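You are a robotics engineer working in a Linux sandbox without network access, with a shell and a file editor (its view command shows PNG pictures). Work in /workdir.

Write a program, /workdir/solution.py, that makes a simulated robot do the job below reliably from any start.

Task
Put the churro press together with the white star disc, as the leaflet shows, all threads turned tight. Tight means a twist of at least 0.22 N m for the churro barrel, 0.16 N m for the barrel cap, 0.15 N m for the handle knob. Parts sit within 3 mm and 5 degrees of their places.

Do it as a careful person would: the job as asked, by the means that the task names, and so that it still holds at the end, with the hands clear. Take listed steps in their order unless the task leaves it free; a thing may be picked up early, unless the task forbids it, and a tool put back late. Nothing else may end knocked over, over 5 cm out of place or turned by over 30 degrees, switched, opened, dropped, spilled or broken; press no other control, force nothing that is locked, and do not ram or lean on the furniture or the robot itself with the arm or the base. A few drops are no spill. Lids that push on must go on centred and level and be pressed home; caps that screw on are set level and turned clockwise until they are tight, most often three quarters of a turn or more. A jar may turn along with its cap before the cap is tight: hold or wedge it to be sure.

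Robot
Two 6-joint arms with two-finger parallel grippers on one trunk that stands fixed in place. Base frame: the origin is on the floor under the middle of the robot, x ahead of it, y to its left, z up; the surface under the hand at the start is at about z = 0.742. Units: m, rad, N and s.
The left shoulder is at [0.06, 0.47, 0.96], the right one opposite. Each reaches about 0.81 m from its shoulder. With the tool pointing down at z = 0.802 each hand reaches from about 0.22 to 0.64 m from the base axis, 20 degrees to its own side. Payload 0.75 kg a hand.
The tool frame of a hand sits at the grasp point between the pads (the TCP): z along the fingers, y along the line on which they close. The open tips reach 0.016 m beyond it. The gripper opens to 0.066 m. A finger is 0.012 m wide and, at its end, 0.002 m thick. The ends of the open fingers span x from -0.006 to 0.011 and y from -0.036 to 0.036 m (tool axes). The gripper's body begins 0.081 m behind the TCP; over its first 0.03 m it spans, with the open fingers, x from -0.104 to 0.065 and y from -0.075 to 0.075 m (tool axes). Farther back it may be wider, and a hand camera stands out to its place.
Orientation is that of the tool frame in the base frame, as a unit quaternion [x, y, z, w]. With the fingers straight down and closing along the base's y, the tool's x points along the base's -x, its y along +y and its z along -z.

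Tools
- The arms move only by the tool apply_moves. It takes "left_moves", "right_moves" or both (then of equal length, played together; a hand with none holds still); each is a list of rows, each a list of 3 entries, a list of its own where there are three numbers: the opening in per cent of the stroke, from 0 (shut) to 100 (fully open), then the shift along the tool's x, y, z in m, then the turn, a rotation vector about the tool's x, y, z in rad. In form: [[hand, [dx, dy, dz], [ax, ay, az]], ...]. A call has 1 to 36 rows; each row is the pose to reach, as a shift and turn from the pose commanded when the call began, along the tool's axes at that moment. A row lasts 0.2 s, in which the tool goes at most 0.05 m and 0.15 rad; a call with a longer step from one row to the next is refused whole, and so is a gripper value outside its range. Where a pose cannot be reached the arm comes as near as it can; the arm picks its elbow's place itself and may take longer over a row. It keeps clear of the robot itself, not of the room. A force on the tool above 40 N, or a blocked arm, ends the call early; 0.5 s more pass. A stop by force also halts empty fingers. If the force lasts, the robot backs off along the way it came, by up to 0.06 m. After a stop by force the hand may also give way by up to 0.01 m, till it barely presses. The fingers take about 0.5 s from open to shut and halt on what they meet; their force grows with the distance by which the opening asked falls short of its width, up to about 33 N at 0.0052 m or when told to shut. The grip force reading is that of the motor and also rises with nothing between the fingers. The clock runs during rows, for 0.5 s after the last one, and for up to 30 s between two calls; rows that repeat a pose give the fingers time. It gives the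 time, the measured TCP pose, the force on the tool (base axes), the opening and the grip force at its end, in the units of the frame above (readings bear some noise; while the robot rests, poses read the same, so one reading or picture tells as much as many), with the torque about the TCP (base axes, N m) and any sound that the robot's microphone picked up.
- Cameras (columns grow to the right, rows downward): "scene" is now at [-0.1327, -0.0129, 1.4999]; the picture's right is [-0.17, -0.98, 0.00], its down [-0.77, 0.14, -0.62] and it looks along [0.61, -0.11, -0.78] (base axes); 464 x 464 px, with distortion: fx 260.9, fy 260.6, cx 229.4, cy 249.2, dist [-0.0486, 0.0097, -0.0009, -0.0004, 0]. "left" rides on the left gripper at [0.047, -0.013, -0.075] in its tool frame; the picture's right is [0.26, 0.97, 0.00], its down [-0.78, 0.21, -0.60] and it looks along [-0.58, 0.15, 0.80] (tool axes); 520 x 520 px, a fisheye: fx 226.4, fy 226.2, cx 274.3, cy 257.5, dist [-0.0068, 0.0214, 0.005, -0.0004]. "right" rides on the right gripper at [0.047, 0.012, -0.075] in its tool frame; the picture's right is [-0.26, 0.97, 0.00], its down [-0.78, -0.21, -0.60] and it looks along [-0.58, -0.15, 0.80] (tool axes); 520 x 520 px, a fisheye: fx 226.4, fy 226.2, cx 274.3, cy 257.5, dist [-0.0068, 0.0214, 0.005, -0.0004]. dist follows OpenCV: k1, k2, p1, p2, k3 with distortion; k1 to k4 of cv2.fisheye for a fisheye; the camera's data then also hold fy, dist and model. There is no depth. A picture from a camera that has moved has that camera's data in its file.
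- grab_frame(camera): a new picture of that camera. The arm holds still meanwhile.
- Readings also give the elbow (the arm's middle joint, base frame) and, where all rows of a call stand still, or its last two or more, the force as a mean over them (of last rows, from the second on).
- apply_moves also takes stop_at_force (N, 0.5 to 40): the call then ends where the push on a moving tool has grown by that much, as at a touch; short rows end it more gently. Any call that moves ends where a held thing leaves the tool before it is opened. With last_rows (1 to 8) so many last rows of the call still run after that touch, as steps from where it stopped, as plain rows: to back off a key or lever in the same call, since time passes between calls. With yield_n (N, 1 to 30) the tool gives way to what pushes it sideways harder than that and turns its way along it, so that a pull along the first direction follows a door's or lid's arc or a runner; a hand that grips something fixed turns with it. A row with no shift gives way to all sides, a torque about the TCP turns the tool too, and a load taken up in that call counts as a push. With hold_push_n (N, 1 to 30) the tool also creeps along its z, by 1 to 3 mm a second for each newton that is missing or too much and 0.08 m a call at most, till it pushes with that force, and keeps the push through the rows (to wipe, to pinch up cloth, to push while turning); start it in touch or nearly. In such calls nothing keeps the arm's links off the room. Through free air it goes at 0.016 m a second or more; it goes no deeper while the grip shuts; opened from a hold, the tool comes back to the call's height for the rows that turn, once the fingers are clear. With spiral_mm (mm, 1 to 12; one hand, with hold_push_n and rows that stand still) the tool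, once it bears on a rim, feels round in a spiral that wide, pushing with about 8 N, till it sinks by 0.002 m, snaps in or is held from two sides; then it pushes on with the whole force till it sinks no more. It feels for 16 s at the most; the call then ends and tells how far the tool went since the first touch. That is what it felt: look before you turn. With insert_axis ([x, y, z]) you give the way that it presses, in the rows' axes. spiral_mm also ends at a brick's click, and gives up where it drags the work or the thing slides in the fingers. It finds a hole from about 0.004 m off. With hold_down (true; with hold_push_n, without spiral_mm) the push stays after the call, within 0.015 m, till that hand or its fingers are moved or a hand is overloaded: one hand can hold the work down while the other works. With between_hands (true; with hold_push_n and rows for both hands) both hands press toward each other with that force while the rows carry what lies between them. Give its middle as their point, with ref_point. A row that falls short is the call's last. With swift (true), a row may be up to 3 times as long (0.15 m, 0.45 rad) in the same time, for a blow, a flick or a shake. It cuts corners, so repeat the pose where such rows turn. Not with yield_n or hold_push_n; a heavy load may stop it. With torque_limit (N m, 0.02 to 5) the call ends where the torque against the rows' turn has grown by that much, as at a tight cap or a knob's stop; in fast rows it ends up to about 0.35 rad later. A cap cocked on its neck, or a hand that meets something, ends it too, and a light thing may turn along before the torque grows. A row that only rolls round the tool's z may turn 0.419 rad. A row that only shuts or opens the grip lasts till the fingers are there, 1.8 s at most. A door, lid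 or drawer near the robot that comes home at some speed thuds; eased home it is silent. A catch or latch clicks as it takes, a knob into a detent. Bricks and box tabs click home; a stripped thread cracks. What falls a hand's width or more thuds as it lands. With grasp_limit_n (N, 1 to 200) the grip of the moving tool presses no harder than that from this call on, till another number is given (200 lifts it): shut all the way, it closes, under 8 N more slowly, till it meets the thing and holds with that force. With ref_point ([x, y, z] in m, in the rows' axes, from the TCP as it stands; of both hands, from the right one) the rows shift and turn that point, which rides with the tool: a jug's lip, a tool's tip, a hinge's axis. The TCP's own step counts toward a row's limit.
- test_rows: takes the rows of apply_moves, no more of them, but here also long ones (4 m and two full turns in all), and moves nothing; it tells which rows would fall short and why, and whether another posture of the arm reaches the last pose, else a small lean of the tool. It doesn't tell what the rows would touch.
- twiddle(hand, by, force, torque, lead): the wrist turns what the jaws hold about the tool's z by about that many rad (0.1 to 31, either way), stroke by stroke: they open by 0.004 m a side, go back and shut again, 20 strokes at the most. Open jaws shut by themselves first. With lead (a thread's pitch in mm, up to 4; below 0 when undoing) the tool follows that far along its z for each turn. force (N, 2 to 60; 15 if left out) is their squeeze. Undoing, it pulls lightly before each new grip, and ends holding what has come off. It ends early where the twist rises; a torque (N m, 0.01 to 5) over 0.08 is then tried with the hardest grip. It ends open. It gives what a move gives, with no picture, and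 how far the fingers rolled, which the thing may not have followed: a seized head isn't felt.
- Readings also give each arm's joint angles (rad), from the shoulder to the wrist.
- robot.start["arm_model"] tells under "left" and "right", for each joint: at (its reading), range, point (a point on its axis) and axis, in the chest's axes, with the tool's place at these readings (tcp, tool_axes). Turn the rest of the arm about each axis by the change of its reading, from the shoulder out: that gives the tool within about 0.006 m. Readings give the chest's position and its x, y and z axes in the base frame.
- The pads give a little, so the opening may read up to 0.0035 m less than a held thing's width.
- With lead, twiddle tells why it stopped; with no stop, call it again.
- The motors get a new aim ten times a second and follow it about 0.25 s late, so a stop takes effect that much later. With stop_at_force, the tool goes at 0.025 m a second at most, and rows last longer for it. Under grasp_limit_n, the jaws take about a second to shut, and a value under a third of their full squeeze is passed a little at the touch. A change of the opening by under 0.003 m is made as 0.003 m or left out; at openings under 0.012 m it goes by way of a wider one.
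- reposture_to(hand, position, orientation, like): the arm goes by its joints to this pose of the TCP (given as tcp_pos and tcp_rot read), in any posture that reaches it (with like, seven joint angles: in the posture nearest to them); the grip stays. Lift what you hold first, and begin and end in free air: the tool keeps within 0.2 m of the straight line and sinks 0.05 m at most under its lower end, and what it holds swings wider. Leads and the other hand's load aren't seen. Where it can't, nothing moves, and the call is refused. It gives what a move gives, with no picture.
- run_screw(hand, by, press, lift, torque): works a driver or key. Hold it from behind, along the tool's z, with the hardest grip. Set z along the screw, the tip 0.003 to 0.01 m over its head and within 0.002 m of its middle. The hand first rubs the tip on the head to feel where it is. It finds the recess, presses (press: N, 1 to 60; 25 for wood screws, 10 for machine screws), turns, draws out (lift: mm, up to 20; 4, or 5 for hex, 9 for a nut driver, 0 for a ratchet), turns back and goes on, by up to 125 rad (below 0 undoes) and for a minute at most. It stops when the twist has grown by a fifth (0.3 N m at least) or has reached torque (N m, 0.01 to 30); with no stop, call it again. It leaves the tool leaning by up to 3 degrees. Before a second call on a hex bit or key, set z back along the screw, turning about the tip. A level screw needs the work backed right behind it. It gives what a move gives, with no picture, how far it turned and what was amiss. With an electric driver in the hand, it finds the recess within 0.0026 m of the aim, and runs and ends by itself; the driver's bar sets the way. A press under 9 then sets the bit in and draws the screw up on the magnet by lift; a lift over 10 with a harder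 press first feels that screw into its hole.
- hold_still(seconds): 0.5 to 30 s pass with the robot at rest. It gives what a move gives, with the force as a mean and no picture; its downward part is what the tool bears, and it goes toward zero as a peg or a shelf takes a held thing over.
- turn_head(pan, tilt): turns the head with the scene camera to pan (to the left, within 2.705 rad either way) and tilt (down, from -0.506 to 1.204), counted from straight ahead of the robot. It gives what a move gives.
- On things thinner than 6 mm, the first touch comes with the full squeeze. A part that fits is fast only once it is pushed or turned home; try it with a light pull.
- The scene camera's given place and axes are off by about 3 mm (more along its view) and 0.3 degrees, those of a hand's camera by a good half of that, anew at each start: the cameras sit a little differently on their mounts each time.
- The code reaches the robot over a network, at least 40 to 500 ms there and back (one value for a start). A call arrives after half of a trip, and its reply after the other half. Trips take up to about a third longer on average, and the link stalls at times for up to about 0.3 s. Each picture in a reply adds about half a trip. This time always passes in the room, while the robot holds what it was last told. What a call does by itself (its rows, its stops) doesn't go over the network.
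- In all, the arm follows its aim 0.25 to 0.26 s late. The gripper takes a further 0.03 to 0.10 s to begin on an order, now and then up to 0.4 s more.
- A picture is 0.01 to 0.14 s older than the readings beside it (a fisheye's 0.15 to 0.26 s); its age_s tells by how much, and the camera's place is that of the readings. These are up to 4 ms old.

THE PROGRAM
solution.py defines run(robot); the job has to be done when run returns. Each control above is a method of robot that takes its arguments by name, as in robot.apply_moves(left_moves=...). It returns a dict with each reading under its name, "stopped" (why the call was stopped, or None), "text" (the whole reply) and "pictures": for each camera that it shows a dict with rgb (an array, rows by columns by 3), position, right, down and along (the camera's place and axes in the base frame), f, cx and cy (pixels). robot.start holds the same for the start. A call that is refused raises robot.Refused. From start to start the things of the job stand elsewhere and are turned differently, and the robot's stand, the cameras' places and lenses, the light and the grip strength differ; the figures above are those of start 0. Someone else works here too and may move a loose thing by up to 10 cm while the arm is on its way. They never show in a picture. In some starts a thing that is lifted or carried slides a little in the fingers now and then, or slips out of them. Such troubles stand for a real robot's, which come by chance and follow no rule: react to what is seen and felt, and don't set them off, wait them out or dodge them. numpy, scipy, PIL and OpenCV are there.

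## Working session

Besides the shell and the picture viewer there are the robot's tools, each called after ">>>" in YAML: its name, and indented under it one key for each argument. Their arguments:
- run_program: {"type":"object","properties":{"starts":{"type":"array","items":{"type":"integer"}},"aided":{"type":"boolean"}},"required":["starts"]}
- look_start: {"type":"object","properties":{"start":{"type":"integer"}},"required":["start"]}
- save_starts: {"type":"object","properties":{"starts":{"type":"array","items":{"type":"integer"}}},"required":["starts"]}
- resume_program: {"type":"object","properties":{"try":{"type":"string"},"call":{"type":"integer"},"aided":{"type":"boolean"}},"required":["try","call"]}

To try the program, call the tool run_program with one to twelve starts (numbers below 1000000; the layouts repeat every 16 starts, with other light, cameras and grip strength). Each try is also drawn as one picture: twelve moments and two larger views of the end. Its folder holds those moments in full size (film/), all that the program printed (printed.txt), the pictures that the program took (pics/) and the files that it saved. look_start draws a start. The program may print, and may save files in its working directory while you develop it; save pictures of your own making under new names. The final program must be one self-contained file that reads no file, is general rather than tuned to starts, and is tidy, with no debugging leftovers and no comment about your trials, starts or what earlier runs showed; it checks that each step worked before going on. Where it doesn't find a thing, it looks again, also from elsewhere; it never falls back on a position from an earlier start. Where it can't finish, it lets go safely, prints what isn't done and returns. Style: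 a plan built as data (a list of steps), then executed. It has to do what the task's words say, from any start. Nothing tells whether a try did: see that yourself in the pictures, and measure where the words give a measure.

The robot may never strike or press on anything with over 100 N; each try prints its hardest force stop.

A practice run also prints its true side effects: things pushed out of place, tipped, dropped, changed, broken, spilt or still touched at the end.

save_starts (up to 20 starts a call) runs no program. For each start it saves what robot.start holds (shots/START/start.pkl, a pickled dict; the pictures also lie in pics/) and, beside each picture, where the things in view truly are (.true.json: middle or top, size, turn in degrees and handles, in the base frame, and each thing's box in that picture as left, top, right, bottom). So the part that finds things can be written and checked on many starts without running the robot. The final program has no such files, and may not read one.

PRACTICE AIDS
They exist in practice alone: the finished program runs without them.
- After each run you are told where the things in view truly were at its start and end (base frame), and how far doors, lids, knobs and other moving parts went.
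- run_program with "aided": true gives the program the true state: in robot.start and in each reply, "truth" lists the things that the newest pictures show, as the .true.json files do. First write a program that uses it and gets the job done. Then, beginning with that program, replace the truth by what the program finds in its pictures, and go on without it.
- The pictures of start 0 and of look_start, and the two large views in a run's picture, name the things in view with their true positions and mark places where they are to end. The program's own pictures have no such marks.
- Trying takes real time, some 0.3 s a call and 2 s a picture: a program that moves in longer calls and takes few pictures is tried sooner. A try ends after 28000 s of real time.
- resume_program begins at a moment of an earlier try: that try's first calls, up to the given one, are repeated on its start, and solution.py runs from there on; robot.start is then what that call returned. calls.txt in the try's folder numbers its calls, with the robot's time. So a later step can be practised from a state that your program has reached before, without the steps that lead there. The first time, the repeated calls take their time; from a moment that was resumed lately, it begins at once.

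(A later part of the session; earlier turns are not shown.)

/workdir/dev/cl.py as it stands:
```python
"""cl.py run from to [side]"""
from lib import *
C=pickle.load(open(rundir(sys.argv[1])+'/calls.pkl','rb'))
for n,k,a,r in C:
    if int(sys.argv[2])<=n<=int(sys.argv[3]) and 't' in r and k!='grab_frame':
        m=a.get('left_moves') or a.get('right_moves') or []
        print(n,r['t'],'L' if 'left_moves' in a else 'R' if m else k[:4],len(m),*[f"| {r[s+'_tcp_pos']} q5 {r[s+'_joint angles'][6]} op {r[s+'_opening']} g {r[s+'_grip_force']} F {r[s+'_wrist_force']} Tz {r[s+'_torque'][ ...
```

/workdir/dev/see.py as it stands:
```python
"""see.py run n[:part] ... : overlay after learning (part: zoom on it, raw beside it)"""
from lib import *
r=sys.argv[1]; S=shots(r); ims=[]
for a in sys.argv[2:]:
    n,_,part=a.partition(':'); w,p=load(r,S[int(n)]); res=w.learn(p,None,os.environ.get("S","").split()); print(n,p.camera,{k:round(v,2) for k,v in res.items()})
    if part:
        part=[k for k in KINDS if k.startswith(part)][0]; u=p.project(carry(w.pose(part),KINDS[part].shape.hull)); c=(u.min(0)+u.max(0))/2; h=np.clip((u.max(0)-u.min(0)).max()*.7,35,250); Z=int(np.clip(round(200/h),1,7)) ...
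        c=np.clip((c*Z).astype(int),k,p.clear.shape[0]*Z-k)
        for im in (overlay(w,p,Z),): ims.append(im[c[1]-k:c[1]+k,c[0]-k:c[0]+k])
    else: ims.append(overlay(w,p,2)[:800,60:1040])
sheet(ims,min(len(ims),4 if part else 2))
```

View /workdir/runs/049_start76/seq.png

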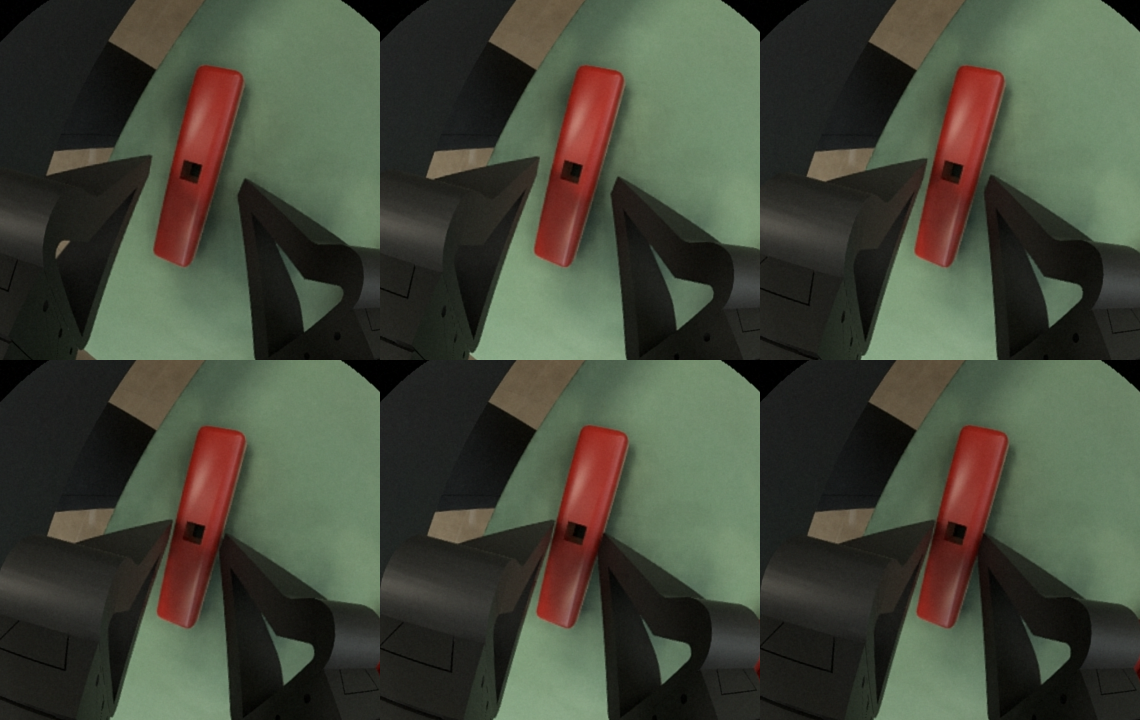

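```bash
cd /workdir; X='boar|ribb|star|ring|knob|cap|plun|hand|foot' ./pr 048_start60 5 4 | cut -c1-150; cd dev; python cl.py 048_start60 138 157 right | cut -c1-120; python see.py 048_start60 $(X=x ../lg 048_start60 | awk '$1<155 && $2=="see"{print $1}' | tail -2)
```

```text
132 STEP 3 put_on barrel t None real 388
133 see s barr:0.50[28 -8 -0]
133 PICK barrel r 1.04 0.075
139 see r barr:0.84[3 -4 0]
141 see r barr:0.59[4 -3 -0]
155 PRINT put_on barrel: the fingers missed the barrel
193 =  survey hand[2 -2 -1] knob[3 -3 -1]
193 STEP 3 put_on barrel t 484.5 real 550
194 see s barr:0.72[3 -3 -0] 
194 PICK barrel r -1.30 0.075
138 314.7 repo 0 | [0.5488 -0.1953 0.8225] q5 1.953 op 0.0659 g 0.0 F [-4.7 -4.5 -0.9] Tz 0.09
140 319.0 R 10 | [0.5297 -0.203 0.8119] q5 2.262 op 0.0659 g 0.1 F [4.7 4.5 -1.1] Tz -0.04
142 323.1 R 9 | [0.5361 -0.2057 0.8069] q5 2.26 op 0.0659 g 0.0 F [-6.6 -4.7 0.0] Tz 0.03
143 326.3 R 12 | [0.5454 -0.1991 0.8394] q5 2.229 op 0.0659 g 0.0 F [2.9 2.0 -2.1] Tz -0.05
144 331.7 R 23 | [0.5471 -0.1967 0.8508] q5 2.224 op 0.0659 g 0.1 F [-3.1 -1.5 0.8] Tz 0.07
145 338.1 R 28 | [0.5355 -0.206 0.8025] q5 2.264 op 0.0659 g 0.0 F [2.0 1.7 1.6] Tz 0.01
146 341.2 R 11 | [0.5457 -0.2 0.8364] q5 2.239 op 0.0659 g 0.0 F [7.5 6.0 -1.9] Tz -0.04
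147 346.6 R 23 | [0.5444 -0.2005 0.8296] q5 2.239 op 0.0659 g 0.0 F [8.4 6.3 -2.9] Tz -0.08
148 351.4 R 20 | [0.5485 -0.1965 0.8545] q5 2.213 op 0.0659 g 0.0 F [-0.9 -1.3 1.2] Tz 0.08
149 359.1 R 34 | [0.5187 -0.2184 0.784] q5 2.32 op 0.0659 g 0.0 F [-4.0 -3.1 1.2] Tz -0.01
150 361.9 R 10 | [0.5369 -0.2037 0.8081] q5 2.255 op 0.0659 g 0.0 F [4.8 3.7 1.0] Tz -0.05
151 365.3 R 13 | [0.5469 -0.1994 0.8424] q5 2.243 op 0.0659 g 0.1 F [8.7 5.9 -2.9] Tz -0.07
152 371.1 R 25 | [0.5465 -0.1995 0.8393] q5 2.225 op 0.0659 g 0.0 F [2.8 1.2 -0.8] Tz -0.08
153 376.8 R 24 | [0.5446 -0.2006 0.8306] q5 2.243 op 0.0659 g 0.2 F [3.2 1.4 -5.2] Tz 0.09
154 381.8 R 21 | [0.5468 -0.1993 0.8402] q5 2.229 op 0.0659 g 0.1 F [5.3 4.4 -2.4] Tz -0.1
155 383.8 R 4 | [0.548 -0.198 0.8478] q5 2.222 op 0.0 g 19.1 F [2.6 2.3 -1.4] Tz -0.08
156 384.8 R 1 | [0.5463 -0.1996 0.8373] q5 2.234 op 0.0 g 19.2 F [6.6 5.3 -2.0] Tz -0.05
157 388.4 R 4 | [0.5443 -0.2011 0.8282] q5 2.232 op 0.016 g 0.1 F [1.2 1.4 1.1] Tz -0.07
139 right {'plunger': 0.36, 'barrel': 0.27}
141 right {'cap': 0.95, 'handle': 0.97, 'plunger': 0.63, 'barrel': 0.59}
```

View /workdir/dev/v.png

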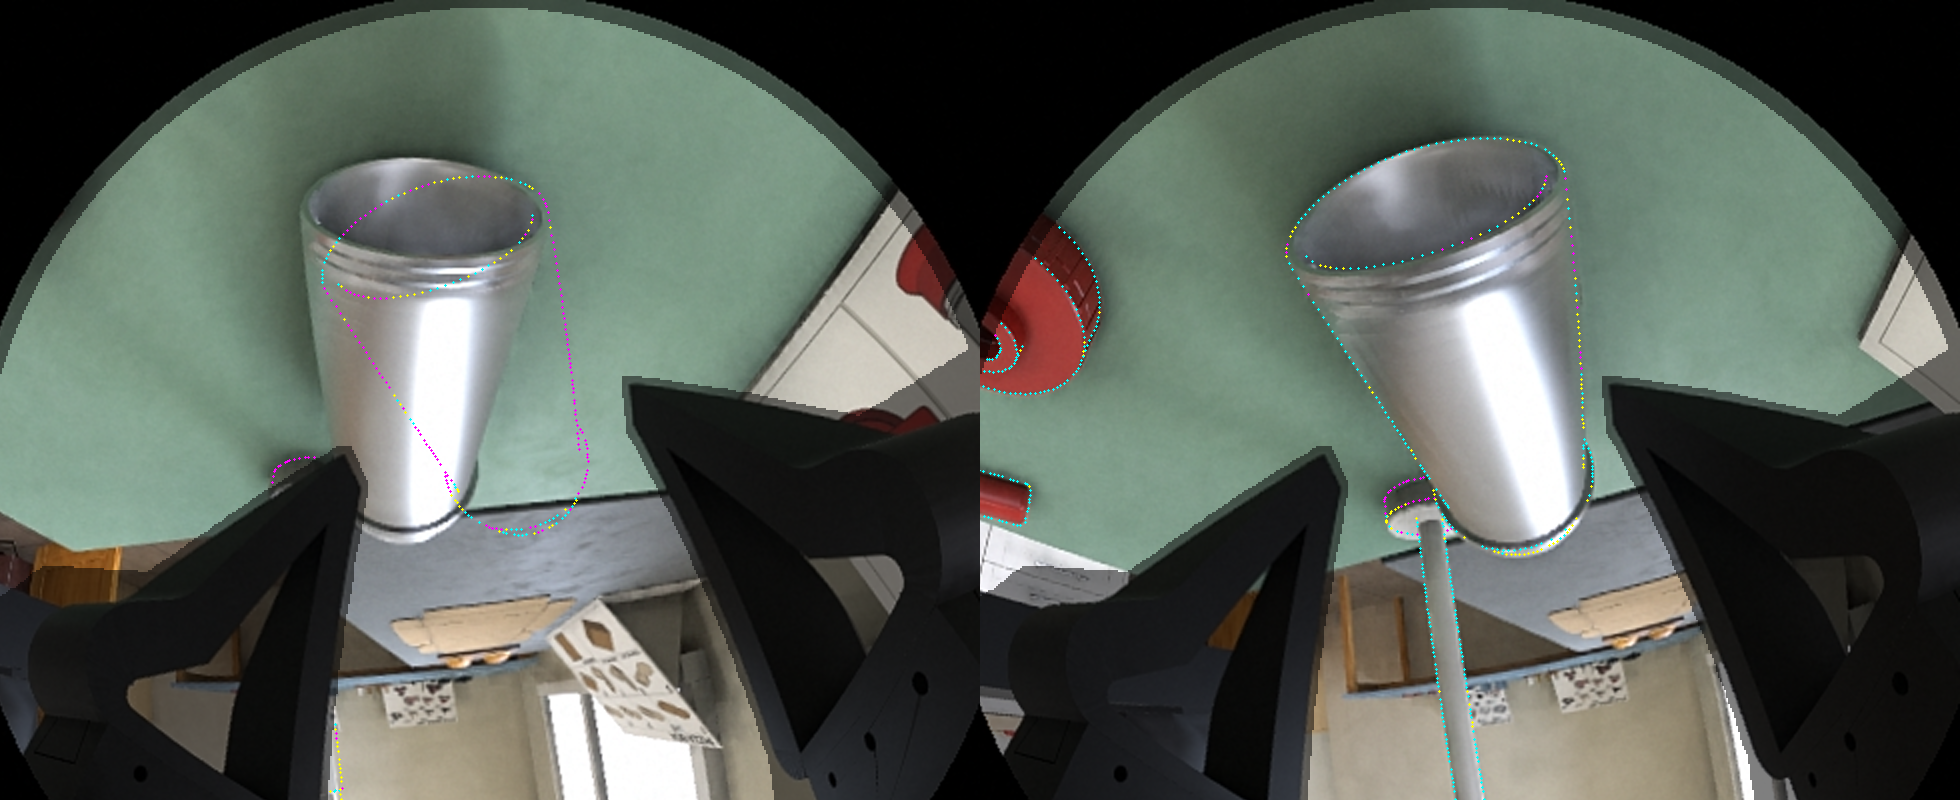

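```bash
cd /workdir && wc -l src/*.py && cat src/d_motion.py
```

```text
   159 src/a_geometry.py
   148 src/b_shapes.py
   495 src/c_vision.py
   232 src/cs_search.py
   269 src/d_motion.py
   174 src/e_grasps.py
   205 src/f_handling.py
   569 src/g_assembly.py
    48 src/h_plan.py
  2299 total
# ---------------------------------------------------------------- moving

STRAIGHTEST = 0.42  # the elbow's reading at which the arm is taken to be stretched
LEAST_STEP = MM * np.array([2, 4, 4, 3, 3, 3])  # a joint that breaks loose jumps about this far
STIFFNESS = np.array([130, 300, 230, 55, 55, 9.5])  # of the joints, in N m per rad
DROOP = MM * np.array([0, 0, 0, 9, 5, 0])  # of the wrist joints under the hand's weight, in rad per N m
BODY_EDGES = np.array([(0.175, 0.825), (0.163, 0.875), (0.135, 0.945)])  # x and z of what the robot keeps its arms off
SWEEP = np.array([3, 3, 2, 1, 1, 0.3])  # how much each joint counts towards the length of a way
OTHER = dict(zip(SIDES, SIDES[::-1]))


class Arm:
    """Moves one arm along joint paths, aiming beyond them by as much as its soft joints will lag."""

    def __init__(self, robot, world, side):
        self.robot, self.world, self.side = robot, world, side
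        self.lags = MM * np.array([[2.5, 4.1, 2.6, 2.5, 3.5, 2], [-2.5, 0.7, 0.4, -2.5, -2.5, -2]])  # falling, rising
        self.gape = STROKE
        self.reply = robot.start
        self.rest()

    @property
    def q(self):
        return self.world.joints[self.side]

    @property
    def tool(self):
        return self.world.pose(self.side)

    @property
    def opening(self):
        return self.world.opening[self.side]

    def call(self, control, **arguments):
        self.reply = getattr(self.robot, control)(**arguments)
        self.world.read(self.reply)
        return self.reply["stopped"]

    @staticmethod
    def load(q):
        return 1 + abs(burden(q)) * (0, 1, 1, 0, 0, 0)

    def lag(self, q, rising):
        return np.where(rising, self.lags[1], self.lags[0]) * self.load(q) + DROOP * burden(q)

    def rest_lag(self, q):
        """The lag at which friction bears nothing, so that the arm does not creep."""
        return (self.lag(q, True) + self.lag(q, False)) / 2

    def swing_to(self, aim):
        """Commands a posture joint by joint. Tells whether the robot agreed."""
        pose = links(self.side, aim)[2]
        try:
            self.call("reposture_to", hand=self.side, position=pose[:3, 3].tolist(), like=np.insert(aim, 2, 0).tolist(),
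                      orientation=Rotation.from_matrix(pose[:3, :3]).as_quat().tolist())
        except self.robot.Refused:
            return False
        self.aim = aim.copy()
        return True

    def rest(self):
        """Commands the posture that the arm is in, whatever was commanded before."""
        if not self.swing_to(self.q - self.rest_lag(self.q)):
            self.aim = self.q.copy()  # after a stop, the measured pose is the commanded one

    def ease(self):
        """Stops pressing."""
        self.play([self.q - self.rest_lag(self.q)])

    def rows(self, aims):
        back = inverse(links(self.side, self.aim)[2])
        steps = [gap(np.eye(4), back @ links(self.side, aim)[2]) for aim in aims]
        return [[100 * self.gape / STROKE, step[:3].tolist(), step[3:].tolist()] for step in steps]

    def between(self, start, end, stride, swing):
        """Postures from one to another, so close that the tool goes and turns no more than that in each."""
        rolls = np.array_equal(start[:5], end[:5])
        count = 1
        while True:
            path = np.linspace(start, end, count + 1)
            poses = [links(self.side, q)[2] for q in path]
            excess = max(max(norm(step[:3]) / stride, norm(step[3:]) / (0.35 if rolls else swing))
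                         for step in map(gap, poses, poses[1:]))
            if excess < 1:
                return list(path[1:])
            count = int(count * excess) + 1

    def play(self, aims, **options):
        """Commands these postures in turn. Rows cannot steer a wrist that is straight, so that is done by joints."""
        aims = [np.clip(aim, JOINT_LOW + 0.005, JOINT_HIGH - 0.005) for aim in aims]
        aims = [q for start, end in zip([self.aim] + aims, aims) for q in self.between(start, end, 48 * MM, 0.145)]
        for straight, run in itertools.groupby(aims, lambda aim: abs(aim[4]) < 0.12):
            run = list(run)
            if straight and not options and self.swing_to(run[-1]):
                continue
            for batch in (run[first:first + 36] for first in range(0, len(run), 36)):
                stopped = self.call("apply_moves", **{self.side + "_moves": self.rows(batch)}, **options)
                self.aim = batch[-1]
                self.check_arrival(stopped)

    def check_arrival(self, stopped):
        off, barred = abs(self.q - self.aim).max(), "out of reach" in self.reply["text"]
        if barred and "body" in self.reply["text"]:
            self.world.body_margin += 4 * MM
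        if stopped or barred or off > 0.3:
            self.rest()
            if stopped or off > 0.06:
                raise Setback(f"the {self.side} arm fell short: {stopped or 'it could not take the posture'}")

    def follow(self, path, free=True):
        """Moves through these joint readings. In free air, it learns from how far it falls short."""
        aims, last, lag, run = [], self.q, self.q - self.aim, np.zeros(6)
        for q in path:
            step = q - last
            run = np.where(step * run < 0, step, run + step)
            lag = np.where(abs(run) > 1e-3, self.lag(q, run > 0), lag)
            aims.append(q - lag)
            last = q
        self.play(aims + aims[-1:] * 2 + ([last - self.rest_lag(last)] if free else []))
        seen = (self.q - aims[-1]) / self.load(self.q)
        for j, trust in ((1, 0.3), (2, 0.1)):
            if free and abs(run[j]) > 0.02:
                self.lags[int(run[j] > 0), j] += trust * np.clip(seen[j] - self.lags[int(run[j] > 0), j], -MM, MM)

    def pressing(self, q, force):
        """The aim at which the tool, stopped at that posture, presses straight down with that force."""
        give = -force * slope(lambda x: links(self.side, x)[2], q, range(6))[2] / STIFFNESS
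        return q + give - np.where(abs(give) > 0.002, self.lag(q, give > 0), self.rest_lag(q))

    def twist(self):
        """The torque against a clockwise turn."""
        return self.reply[self.side + "_torque"][2]

    def grip(self, gape, force=200):
        self.gape = float(np.clip(gape, 0, STROKE))
        self.play([self.aim] * 4, grasp_limit_n=force)

    def nearest(self, tool, like):
        """The posture for a tool pose, drawn in towards the shoulder if it is out of reach."""
        for _ in range(150):
            found = self.world.postures(self.side, tool)
            if found and found[0][2] > STRAIGHTEST:
                q = min(found, key=lambda q: norm(wrap(q - like)))
                return np.clip(like + wrap(q - like), JOINT_LOW, JOINT_HIGH)
            tool = shift(*2 * MM * unit((sided(self.side, SHOULDER) - tool)[:2, 3] + HAND * tool[:2, 2])) @ tool
        return like

    def line(self, q, tool, stride):
        """The postures on the straight way from one posture to a tool pose."""
        start = self.world.tool(self.side, q)
        twist, path = gap(start, tool), [q]
        count = int(max(norm(twist[:3]), 0.1 * norm(twist[3:])) / stride) + 1
        for k in range(count):
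            path.append(self.nearest(nudged(start, twist * (k + 1) / count), path[-1]))
        return path[1:]

    def glide(self, tool, stride=6 * MM, free=True):
        self.follow(self.line(self.q, tool, stride), free)

    def roll_to(self, angle):
        self.play([np.r_[self.aim[:5], angle]] * 2)

    def waypoints(self, q, count):
        """Postures around one: above it, drawn back from it, beside it, and so many at random."""
        tool, random = self.world.tool(self.side, q), np.random.default_rng(0)
        inward = unit((sided(self.side, SHOULDER) - tool)[:2, 3])
        aside = 0.06 * inward[::-1] * (1, -1)
        twists = [np.r_[way, up, 0, 0, 0] for way in (0 * inward, 0.1 * inward, aside, -aside)
                  for up in (0.04, 0.1, 0.17, 0.25)]
        twists += [size * (random.normal(size=6) * (0.1, 0.1, 0.07, 0.2, 0.2, 0.5) + (0, 0, 0.12, 0, 0, 0))
                   for size in np.linspace(0.2, 1.5, count)]
        return [self.nearest(nudged(tool, twist), q) for twist in twists]

    def travel(self, goal):
        """Goes to a posture by a short way that keeps clear of everything."""
        path = self.way_to(goal, 30) or self.way_to(goal, 150)
        if not path:
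            raise Setback(f"the {self.side} arm finds no clear way")
        self.follow(path)
        self.swing_to(self.aim)  # rows are relative, so whatever the robot made of them would add up

    def way_to(self, goal, count):
        """The postures on the best way through some waypoints, or None."""
        clearance = Clearance(self.world, self.side)
        ends = [(self.world.tool(self.side, q), clearance.room(q, self.opening)) for q in (self.q, goal)]

        def lack(q):
            tool = self.world.tool(self.side, q)
            wanted = min([25 * MM] + [room - MM + 0.25 * norm((tool - end)[:3, 3]) for end, room in ends])
            return max(wanted - clearance.room(q, self.opening), 0)

        def leg(a, b):
            return self.between(nodes[a], nodes[b], 25 * MM, 0.12)

        nodes = np.array([self.q, goal] + [q for end in (self.q, goal) for q in self.waypoints(end, count)
                                           if lack(q) < 5 * MM])
        costs = cdist(nodes * SWEEP, nodes * SWEEP) + 0.1
        checked = set()
        while True:
            lengths, onward = dijkstra(costs, indices=1, return_predecessors=True)
            if lengths[0] == np.inf:
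                return None
            legs = [(0, onward[0])]
            while legs[-1][1] != 1:
                legs.append((legs[-1][1], onward[legs[-1][1]]))
            if checked.issuperset(legs):
                return [q for a, b in legs for q in leg(a, b)]
            for a, b in set(legs) - checked:
                worst = max(map(lack, leg(a, b)))
                costs[a, b] = costs[b, a] = costs[a, b] + (0.3 * worst / MM if worst < 12 * MM else np.inf)
                checked |= {(a, b), (b, a)}

    def settle(self, tool, point=(0, 0, 0), within=0.7 * MM, height=3 * MM, askew=1.1 * DEG):
        """Brings a point of the tool frame to its place. Joints that stick are moved only if they must."""
        scale = np.array([within, within, height, askew, askew, askew])

        def place(q):
            return self.world.tool(self.side, q) @ shift(*point)

        stuck = 0
        for _ in range(12):
            before, error = self.q, gap(place(self.q), tool @ shift(*point)) / scale
            if max(norm(error[:2]), abs(error[2]), norm(error[3:])) < 1 or stuck == 4:
                return
            effect = slope(place, self.q, range(6)) / scale[:, None]
            choices = []
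            for used in itertools.product((0, 1), repeat=6):
                step = np.linalg.lstsq(effect * used, error, rcond=1e-3)[0] * used
                scatter = np.where(abs(step) < LEAST_STEP, 1, 0.35) * LEAST_STEP * used
                choices.append((norm(effect @ step - error) ** 2 + ((effect * scatter) ** 2).sum() * 0.15, step))
            step = min(choices[1:], key=lambda choice: choice[0])[1]
            self.follow(self.between(self.q, self.q + step + 0.0015 * stuck * np.sign(step), 3 * MM, 0.03))
            stuck = stuck + 1 if abs(self.q - before).max() < 0.0015 else 0


class Clearance:
    """Tells how much room an arm has among the things on the table."""

    def __init__(self, world, side, without=(), alone=False):
        self.world, self.side = world, side
        held = world.borne(side)
        standing = [name for name in world.present() if name not in (*held, *without, "board")]
        self.things = cKDTree(np.vstack([world.clutter, (9, 9, 9)]
                                        + [carry(world.pose(name), KINDS[name].shape.skin) for name in standing]))
        self.load = np.vstack([np.zeros((0, 3))]
                              + [carry(world.relative(name, side), KINDS[name].shape.hull) for name in held])
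        self.other = None if alone else world.balls(OTHER[side], world.joints[OTHER[side]], world.opening[OTHER[side]])

    def rooms(self, centres, radii):
        """For each ball, its distance from the things and the other arm, and its height above the ground."""
        rooms = np.minimum(self.things.query(centres, distance_upper_bound=0.1)[0], 0.1)
        if self.other:
            rooms = np.minimum(rooms, (cdist(centres, self.other[0]) - self.other[1]).min(1))
        return rooms - radii, centres[:, 2] - radii - self.world.ground(centres, radii)

    def from_body(self, q, opening):
        """How far the arm and its load are from the robot's body by the readings, which its own guard goes by."""
        centres, radii = self.laden(q - self.world.bend(self.side, q), opening)
        rooms = norm(np.maximum(centres[:, None, ::2] - BODY_EDGES, 0)).min(1) - radii
        return rooms.min() - min(self.world.body_margin, 16 * MM)

    def laden(self, q, opening):
        """The balls that fill the arm and what it holds."""
        centres, radii = self.world.balls(self.side, q, opening)
        return (np.vstack([centres, carry(self.world.tool(self.side, q), self.load)]),
                np.r_[radii, np.full(len(self.load), 2 * MM)])

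    def room(self, q, opening):
        return min(np.min(self.rooms(*self.laden(q, opening))), self.from_body(q, opening))
```

```bash
cd /workdir && cat src/f_handling.py
```

```text
# ---------------------------------------------------------------- handling

PARKED = postures("right", shift(0.25, -0.52, 1.08) @ DOWN)[0]
# From where the hands look over the table, round by round: x, y (for the right hand), roll and pitch of the tool.
VANTAGES = [[(0.33, -0.16, 0, 0.2), (0.42, -0.12, 1.5, 0), (0.46, -0.16, -1.5, 0.1), (0.38, -0.05, 2.9, 0.3)],
            [(0.3, -0.28, -2.4, 0.2), (0.5, -0.28, 2.4, 0.3), (0.52, -0.05, 2.9, 0.6), (0.3, 0.04, 0.8, 0.4)]]


class Workshop:
    """The robot at its table: looks, takes parts and sets them down."""

    def __init__(self, robot):
        self.robot, self.world = robot, World()
        self.world.read(robot.start)
        self.arms = {side: Arm(robot, self.world, side) for side in SIDES}

    def snap(self, camera):
        picture = self.world.picture(camera, self.robot.grab_frame(camera=camera)["pictures"][camera])
        if camera in SIDES and self.arms[camera].gape and self.world.pose(camera)[2, 2] < -0.8:
            self.world.learn_mount(picture)
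        return picture

    def look(self, camera, names=None, sought=()):
        return self.world.learn(self.snap(camera), names, sought)

    def park(self, side):
        if abs(self.arms[side].q - PARKED)[:3].max() > 0.1:
            self.arms[side].travel(PARKED)

    def survey(self):
        """Looks over the whole table until the places of all parts are known."""
        world = self.world
        for side in SIDES:
            self.park(side)
        self.robot.turn_head(pan=0, tilt=0.9)
        survey = Survey(world, [self.snap("scene")])
        if not world.bearer:
            survey.find(LANDMARKS, slice(1))
        level = max([1.0] + [carry(world.pose(name), KINDS[name].shape.hull)[:, 2].max() + 0.07
                             for name in world.present() if world.root(name) == "table"])
        for vantages in VANTAGES:
            for side in (side for side in SIDES if not world.borne(side)):
                self.arms[side].gape = STROKE
                for x, y, roll, pitch in vantages:
                    tool = shift(x, y, level) @ turn("z", 0.9) @ turn("y", -pitch) @ DOWN @ turn("z", roll)
                    self.arms[side].travel(postures("right", tool)[0])
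                    survey.pictures.append(self.snap(side))
                self.park(side)
            survey.revise()
            lacking = [name for name in KINDS if KINDS[name].grips and name not in world.present()]
            if not lacking:
                return
        raise Setback(f"not to be found: {', '.join(lacking)}")

    def holder(self, name):
        return self.arms[self.world.root(name)]

    def clasps(self, arm, name):
        """Whether the fingers are as far apart as that part is wide."""
        return -4.5 * MM < arm.opening - KINDS[name].width < 3 * MM

    def confirm(self, side, name):
        """Checks with a hand's camera that a part is as believed."""
        world, picture = self.world, self.snap(side)
        support = world.learn(picture, sought=[name])
        if max(support.get(part, 0) for part in (name, *world.borne(name))) < SEEN:
            raise Setback(f"the {name} is not where it should be")
        unsure = world.bearer[name] == "table" and name in {"barrel", *world.fallen & {"knob"}}
        if unsure and Survey(world, [picture]).orient(name, 0.28):
            raise Setback(f"the {name} lies the other way round")

    def approach(self, name, side, way):
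        """Brings the open fingers of a hand around a part, looking at it on the way."""
        world, arm, kind = self.world, self.arms[side], KINDS[name]
        self.park(OTHER[side])
        arm.gape = min(kind.width + (12 if kind.wall else 22) * MM, STROKE)
        away, grasp = standoff(way.tool), inverse(world.pose(name)) @ way.tool
        arm.travel(arm.nearest(shift(*away) @ way.tool, way.q))
        for share in (0.45, 0):
            world.unsettle(name, 2 * MM)
            self.confirm(side, name)
            tool = shift(*share * away) @ world.pose(name) @ grasp
            arm.glide(tool)
        arm.settle(tool, within=1.2 * MM, height=max(MM, kind.bite / 3))

    def pick(self, name, hold):
        world, arm, kind = self.world, self.arms[hold.side], KINDS[name]
        self.park(OTHER[hold.side])
        ways = stances(Clearance(world, hold.side, (name, *world.borne(name))), name, world.pose(name), hold.grasp(kind))
        if not ways:
            raise Setback(f"there is no room to take the {name}")
        self.approach(name, hold.side, ways[0])
        arm.grip(0, 10 if kind.wall else 200)
        if not self.clasps(arm, name):
            raise Setback(f"the fingers missed the {name}")
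        pose = world.relative(name, hold.side)
        world.put(name, hold.side, arm.tool @ shift(y=-carry(pose, (0, 0, hold.height))[1] - hold.aside) @ pose)
        world.loosen(name, (MM, 0.4 * MM, MM), np.array([1.5, 3, 1.5]) * kind.wobble * DEG, hold.pad(kind))
        self.lift(name)

    def lift(self, name):
        """Raises a part that has just been taken: straight up if there is room, else the way the hand came."""
        arm = self.holder(name)
        clearance = Clearance(self.world, arm.side)
        arm.glide(max((shift(*way) @ arm.tool for way in (35 * MM * UP, standoff(arm.tool))),
                      key=lambda tool: min(clearance.room(arm.nearest(tool, arm.q), arm.opening), 7 * MM)))
        self.confirm(arm.side, name)

    def let_go(self, name, by=8 * MM):
        self.holder(name).grip(KINDS[name].width + 2 * by)

    def hover(self, name, pose, lift, without=(), leans=(0,)):
        """Brings a held part to that height above a pose, at the first possible of some leans from it.

        Gives the pose, so leant and turned about its axis as suits the arm."""
        arm = self.holder(name)
        clearance = Clearance(self.world, arm.side, without, alone=True)
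        grasp = inverse(self.world.relative(name, arm.side))
        for angle in leans:
            for way in stances(clearance, name, pose, grasp @ shift(*PADS) @ turn("y", angle) @ shift(*-PADS), lift):
                arm.travel(arm.nearest(shift(z=lift) @ way.tool, way.q))
                return way.tool @ inverse(grasp)
        raise Setback(f"the {name} cannot be brought to its place as it is held")

    def tool_for(self, name, pose):
        return pose @ inverse(self.world.relative(name, self.world.root(name)))

    def sink(self, name, pose):
        """Lowers a held part towards a pose until it is stopped. Gives how far above the pose it then is."""
        arm = self.holder(name)

        def left():
            return (self.world.pose(name) - pose)[2, 3]

        start = left()
        while left() > -8 * MM:
            before = left()
            step = 15 * MM if 18 * MM < before < start - 40 * MM else 6 * MM
            arm.glide(self.tool_for(name, shift(z=before - step) @ pose), step / 3, free=False)
            if left() > before - step / 3:
                arm.play([arm.pressing(arm.q, 8)] * 3)
                if left() > before - step / 2:
                    break
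        return left()

    def set_down(self, name, pose, falls=None):
        """Puts a held part on the table. If it cannot stay in that pose, falls tells how it will move when let go."""
        world, arm = self.world, self.holder(name)

        def grounded(each):
            return shift(z=world.height() - carry(each, KINDS[name].shape.points)[:, 2].min()) @ each

        held = self.hover(name, grounded(pose), 25 * MM, leans=(0, 0.1, -0.1, 0.2, -0.2))
        self.look(arm.side, sought=[name])
        arm.glide(self.tool_for(name, grounded(held)), 3 * MM, free=False)
        self.sink(name, grounded(held))
        pose = grounded(nudged(held, np.r_[(world.pose(name) - held)[:3, 3], np.cross(held[:3, 2], pose[:3, 2])]))
        arm.ease()
        arm.grip(arm.opening + 17 * MM)
        world.lay(name, *((pose, 2 * MM) if falls is None else (pose @ falls, 5 * MM)))
        arm.glide(shift(*standoff(arm.tool)) @ arm.tool)
        self.confirm(arm.side, name)

    def fetch(self, name, wanted):
        """Gets a part into one of the wanted holds, setting it down on the way if need be."""
        for _ in range(5):
            hold, station = route(self.world, name, wanted) or (None, None)
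            if hold is None:
                break
            self.pick(name, hold)
            if station is None:
                return
            self.set_down(name, station)
        raise Setback(f"no hand gets the hold on the {name} that it needs")

    def berth(self, name, tilts):
        """A pose, at the first possible of some leans, in which a held part can be set down."""
        world, side = self.world, self.world.root(name)
        clearance, grasp = Clearance(world, side, alone=True), inverse(world.relative(name, side))
        for tilt in tilts:
            for pose in itertools.chain(*berths(world, name, tilt, remoteness)):
                if stances(clearance, name, pose, grasp, 25 * MM):
                    return pose, tilt
        raise Setback(f"there is no place for the {name}")

    def empty_hands(self):
        for name in [name for side in SIDES for name in self.world.borne(side)[:1]]:
            self.set_down(name, self.berth(name, (0, *KINDS[name].rests))[0])

    def topple(self, name):
        """Takes a bar that stands on its edge by the top, and sets it down so far tipped that it falls flat.

        If the hold does not allow that, the bar is stood where it is easier to take."""
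        world, kind = self.world, KINDS[name]
        ways = options(world, name, world.pose(name))
        hold = min(ways, key=lambda hold: ways[hold].cost + 5 * abs(hold.tilt))
        arm = self.arms[hold.side]
        self.approach(name, hold.side, ways[hold])
        arm.grip(0)
        world.put(name, hold.side, arm.tool @ inverse(replace(hold, cant=np.pi / 2).grasp(kind)))
        world.unsettle(name, 2 * MM)
        self.lift(name)
        pose, tilt = self.berth(name, DEG * np.array([42, 138, 90]))
        falls = inverse(kind.resting(tilt)) @ shift(y=11 * MM * np.cos(tilt))
        self.set_down(name, pose, falls if np.sin(tilt) < 0.9 else None)
```

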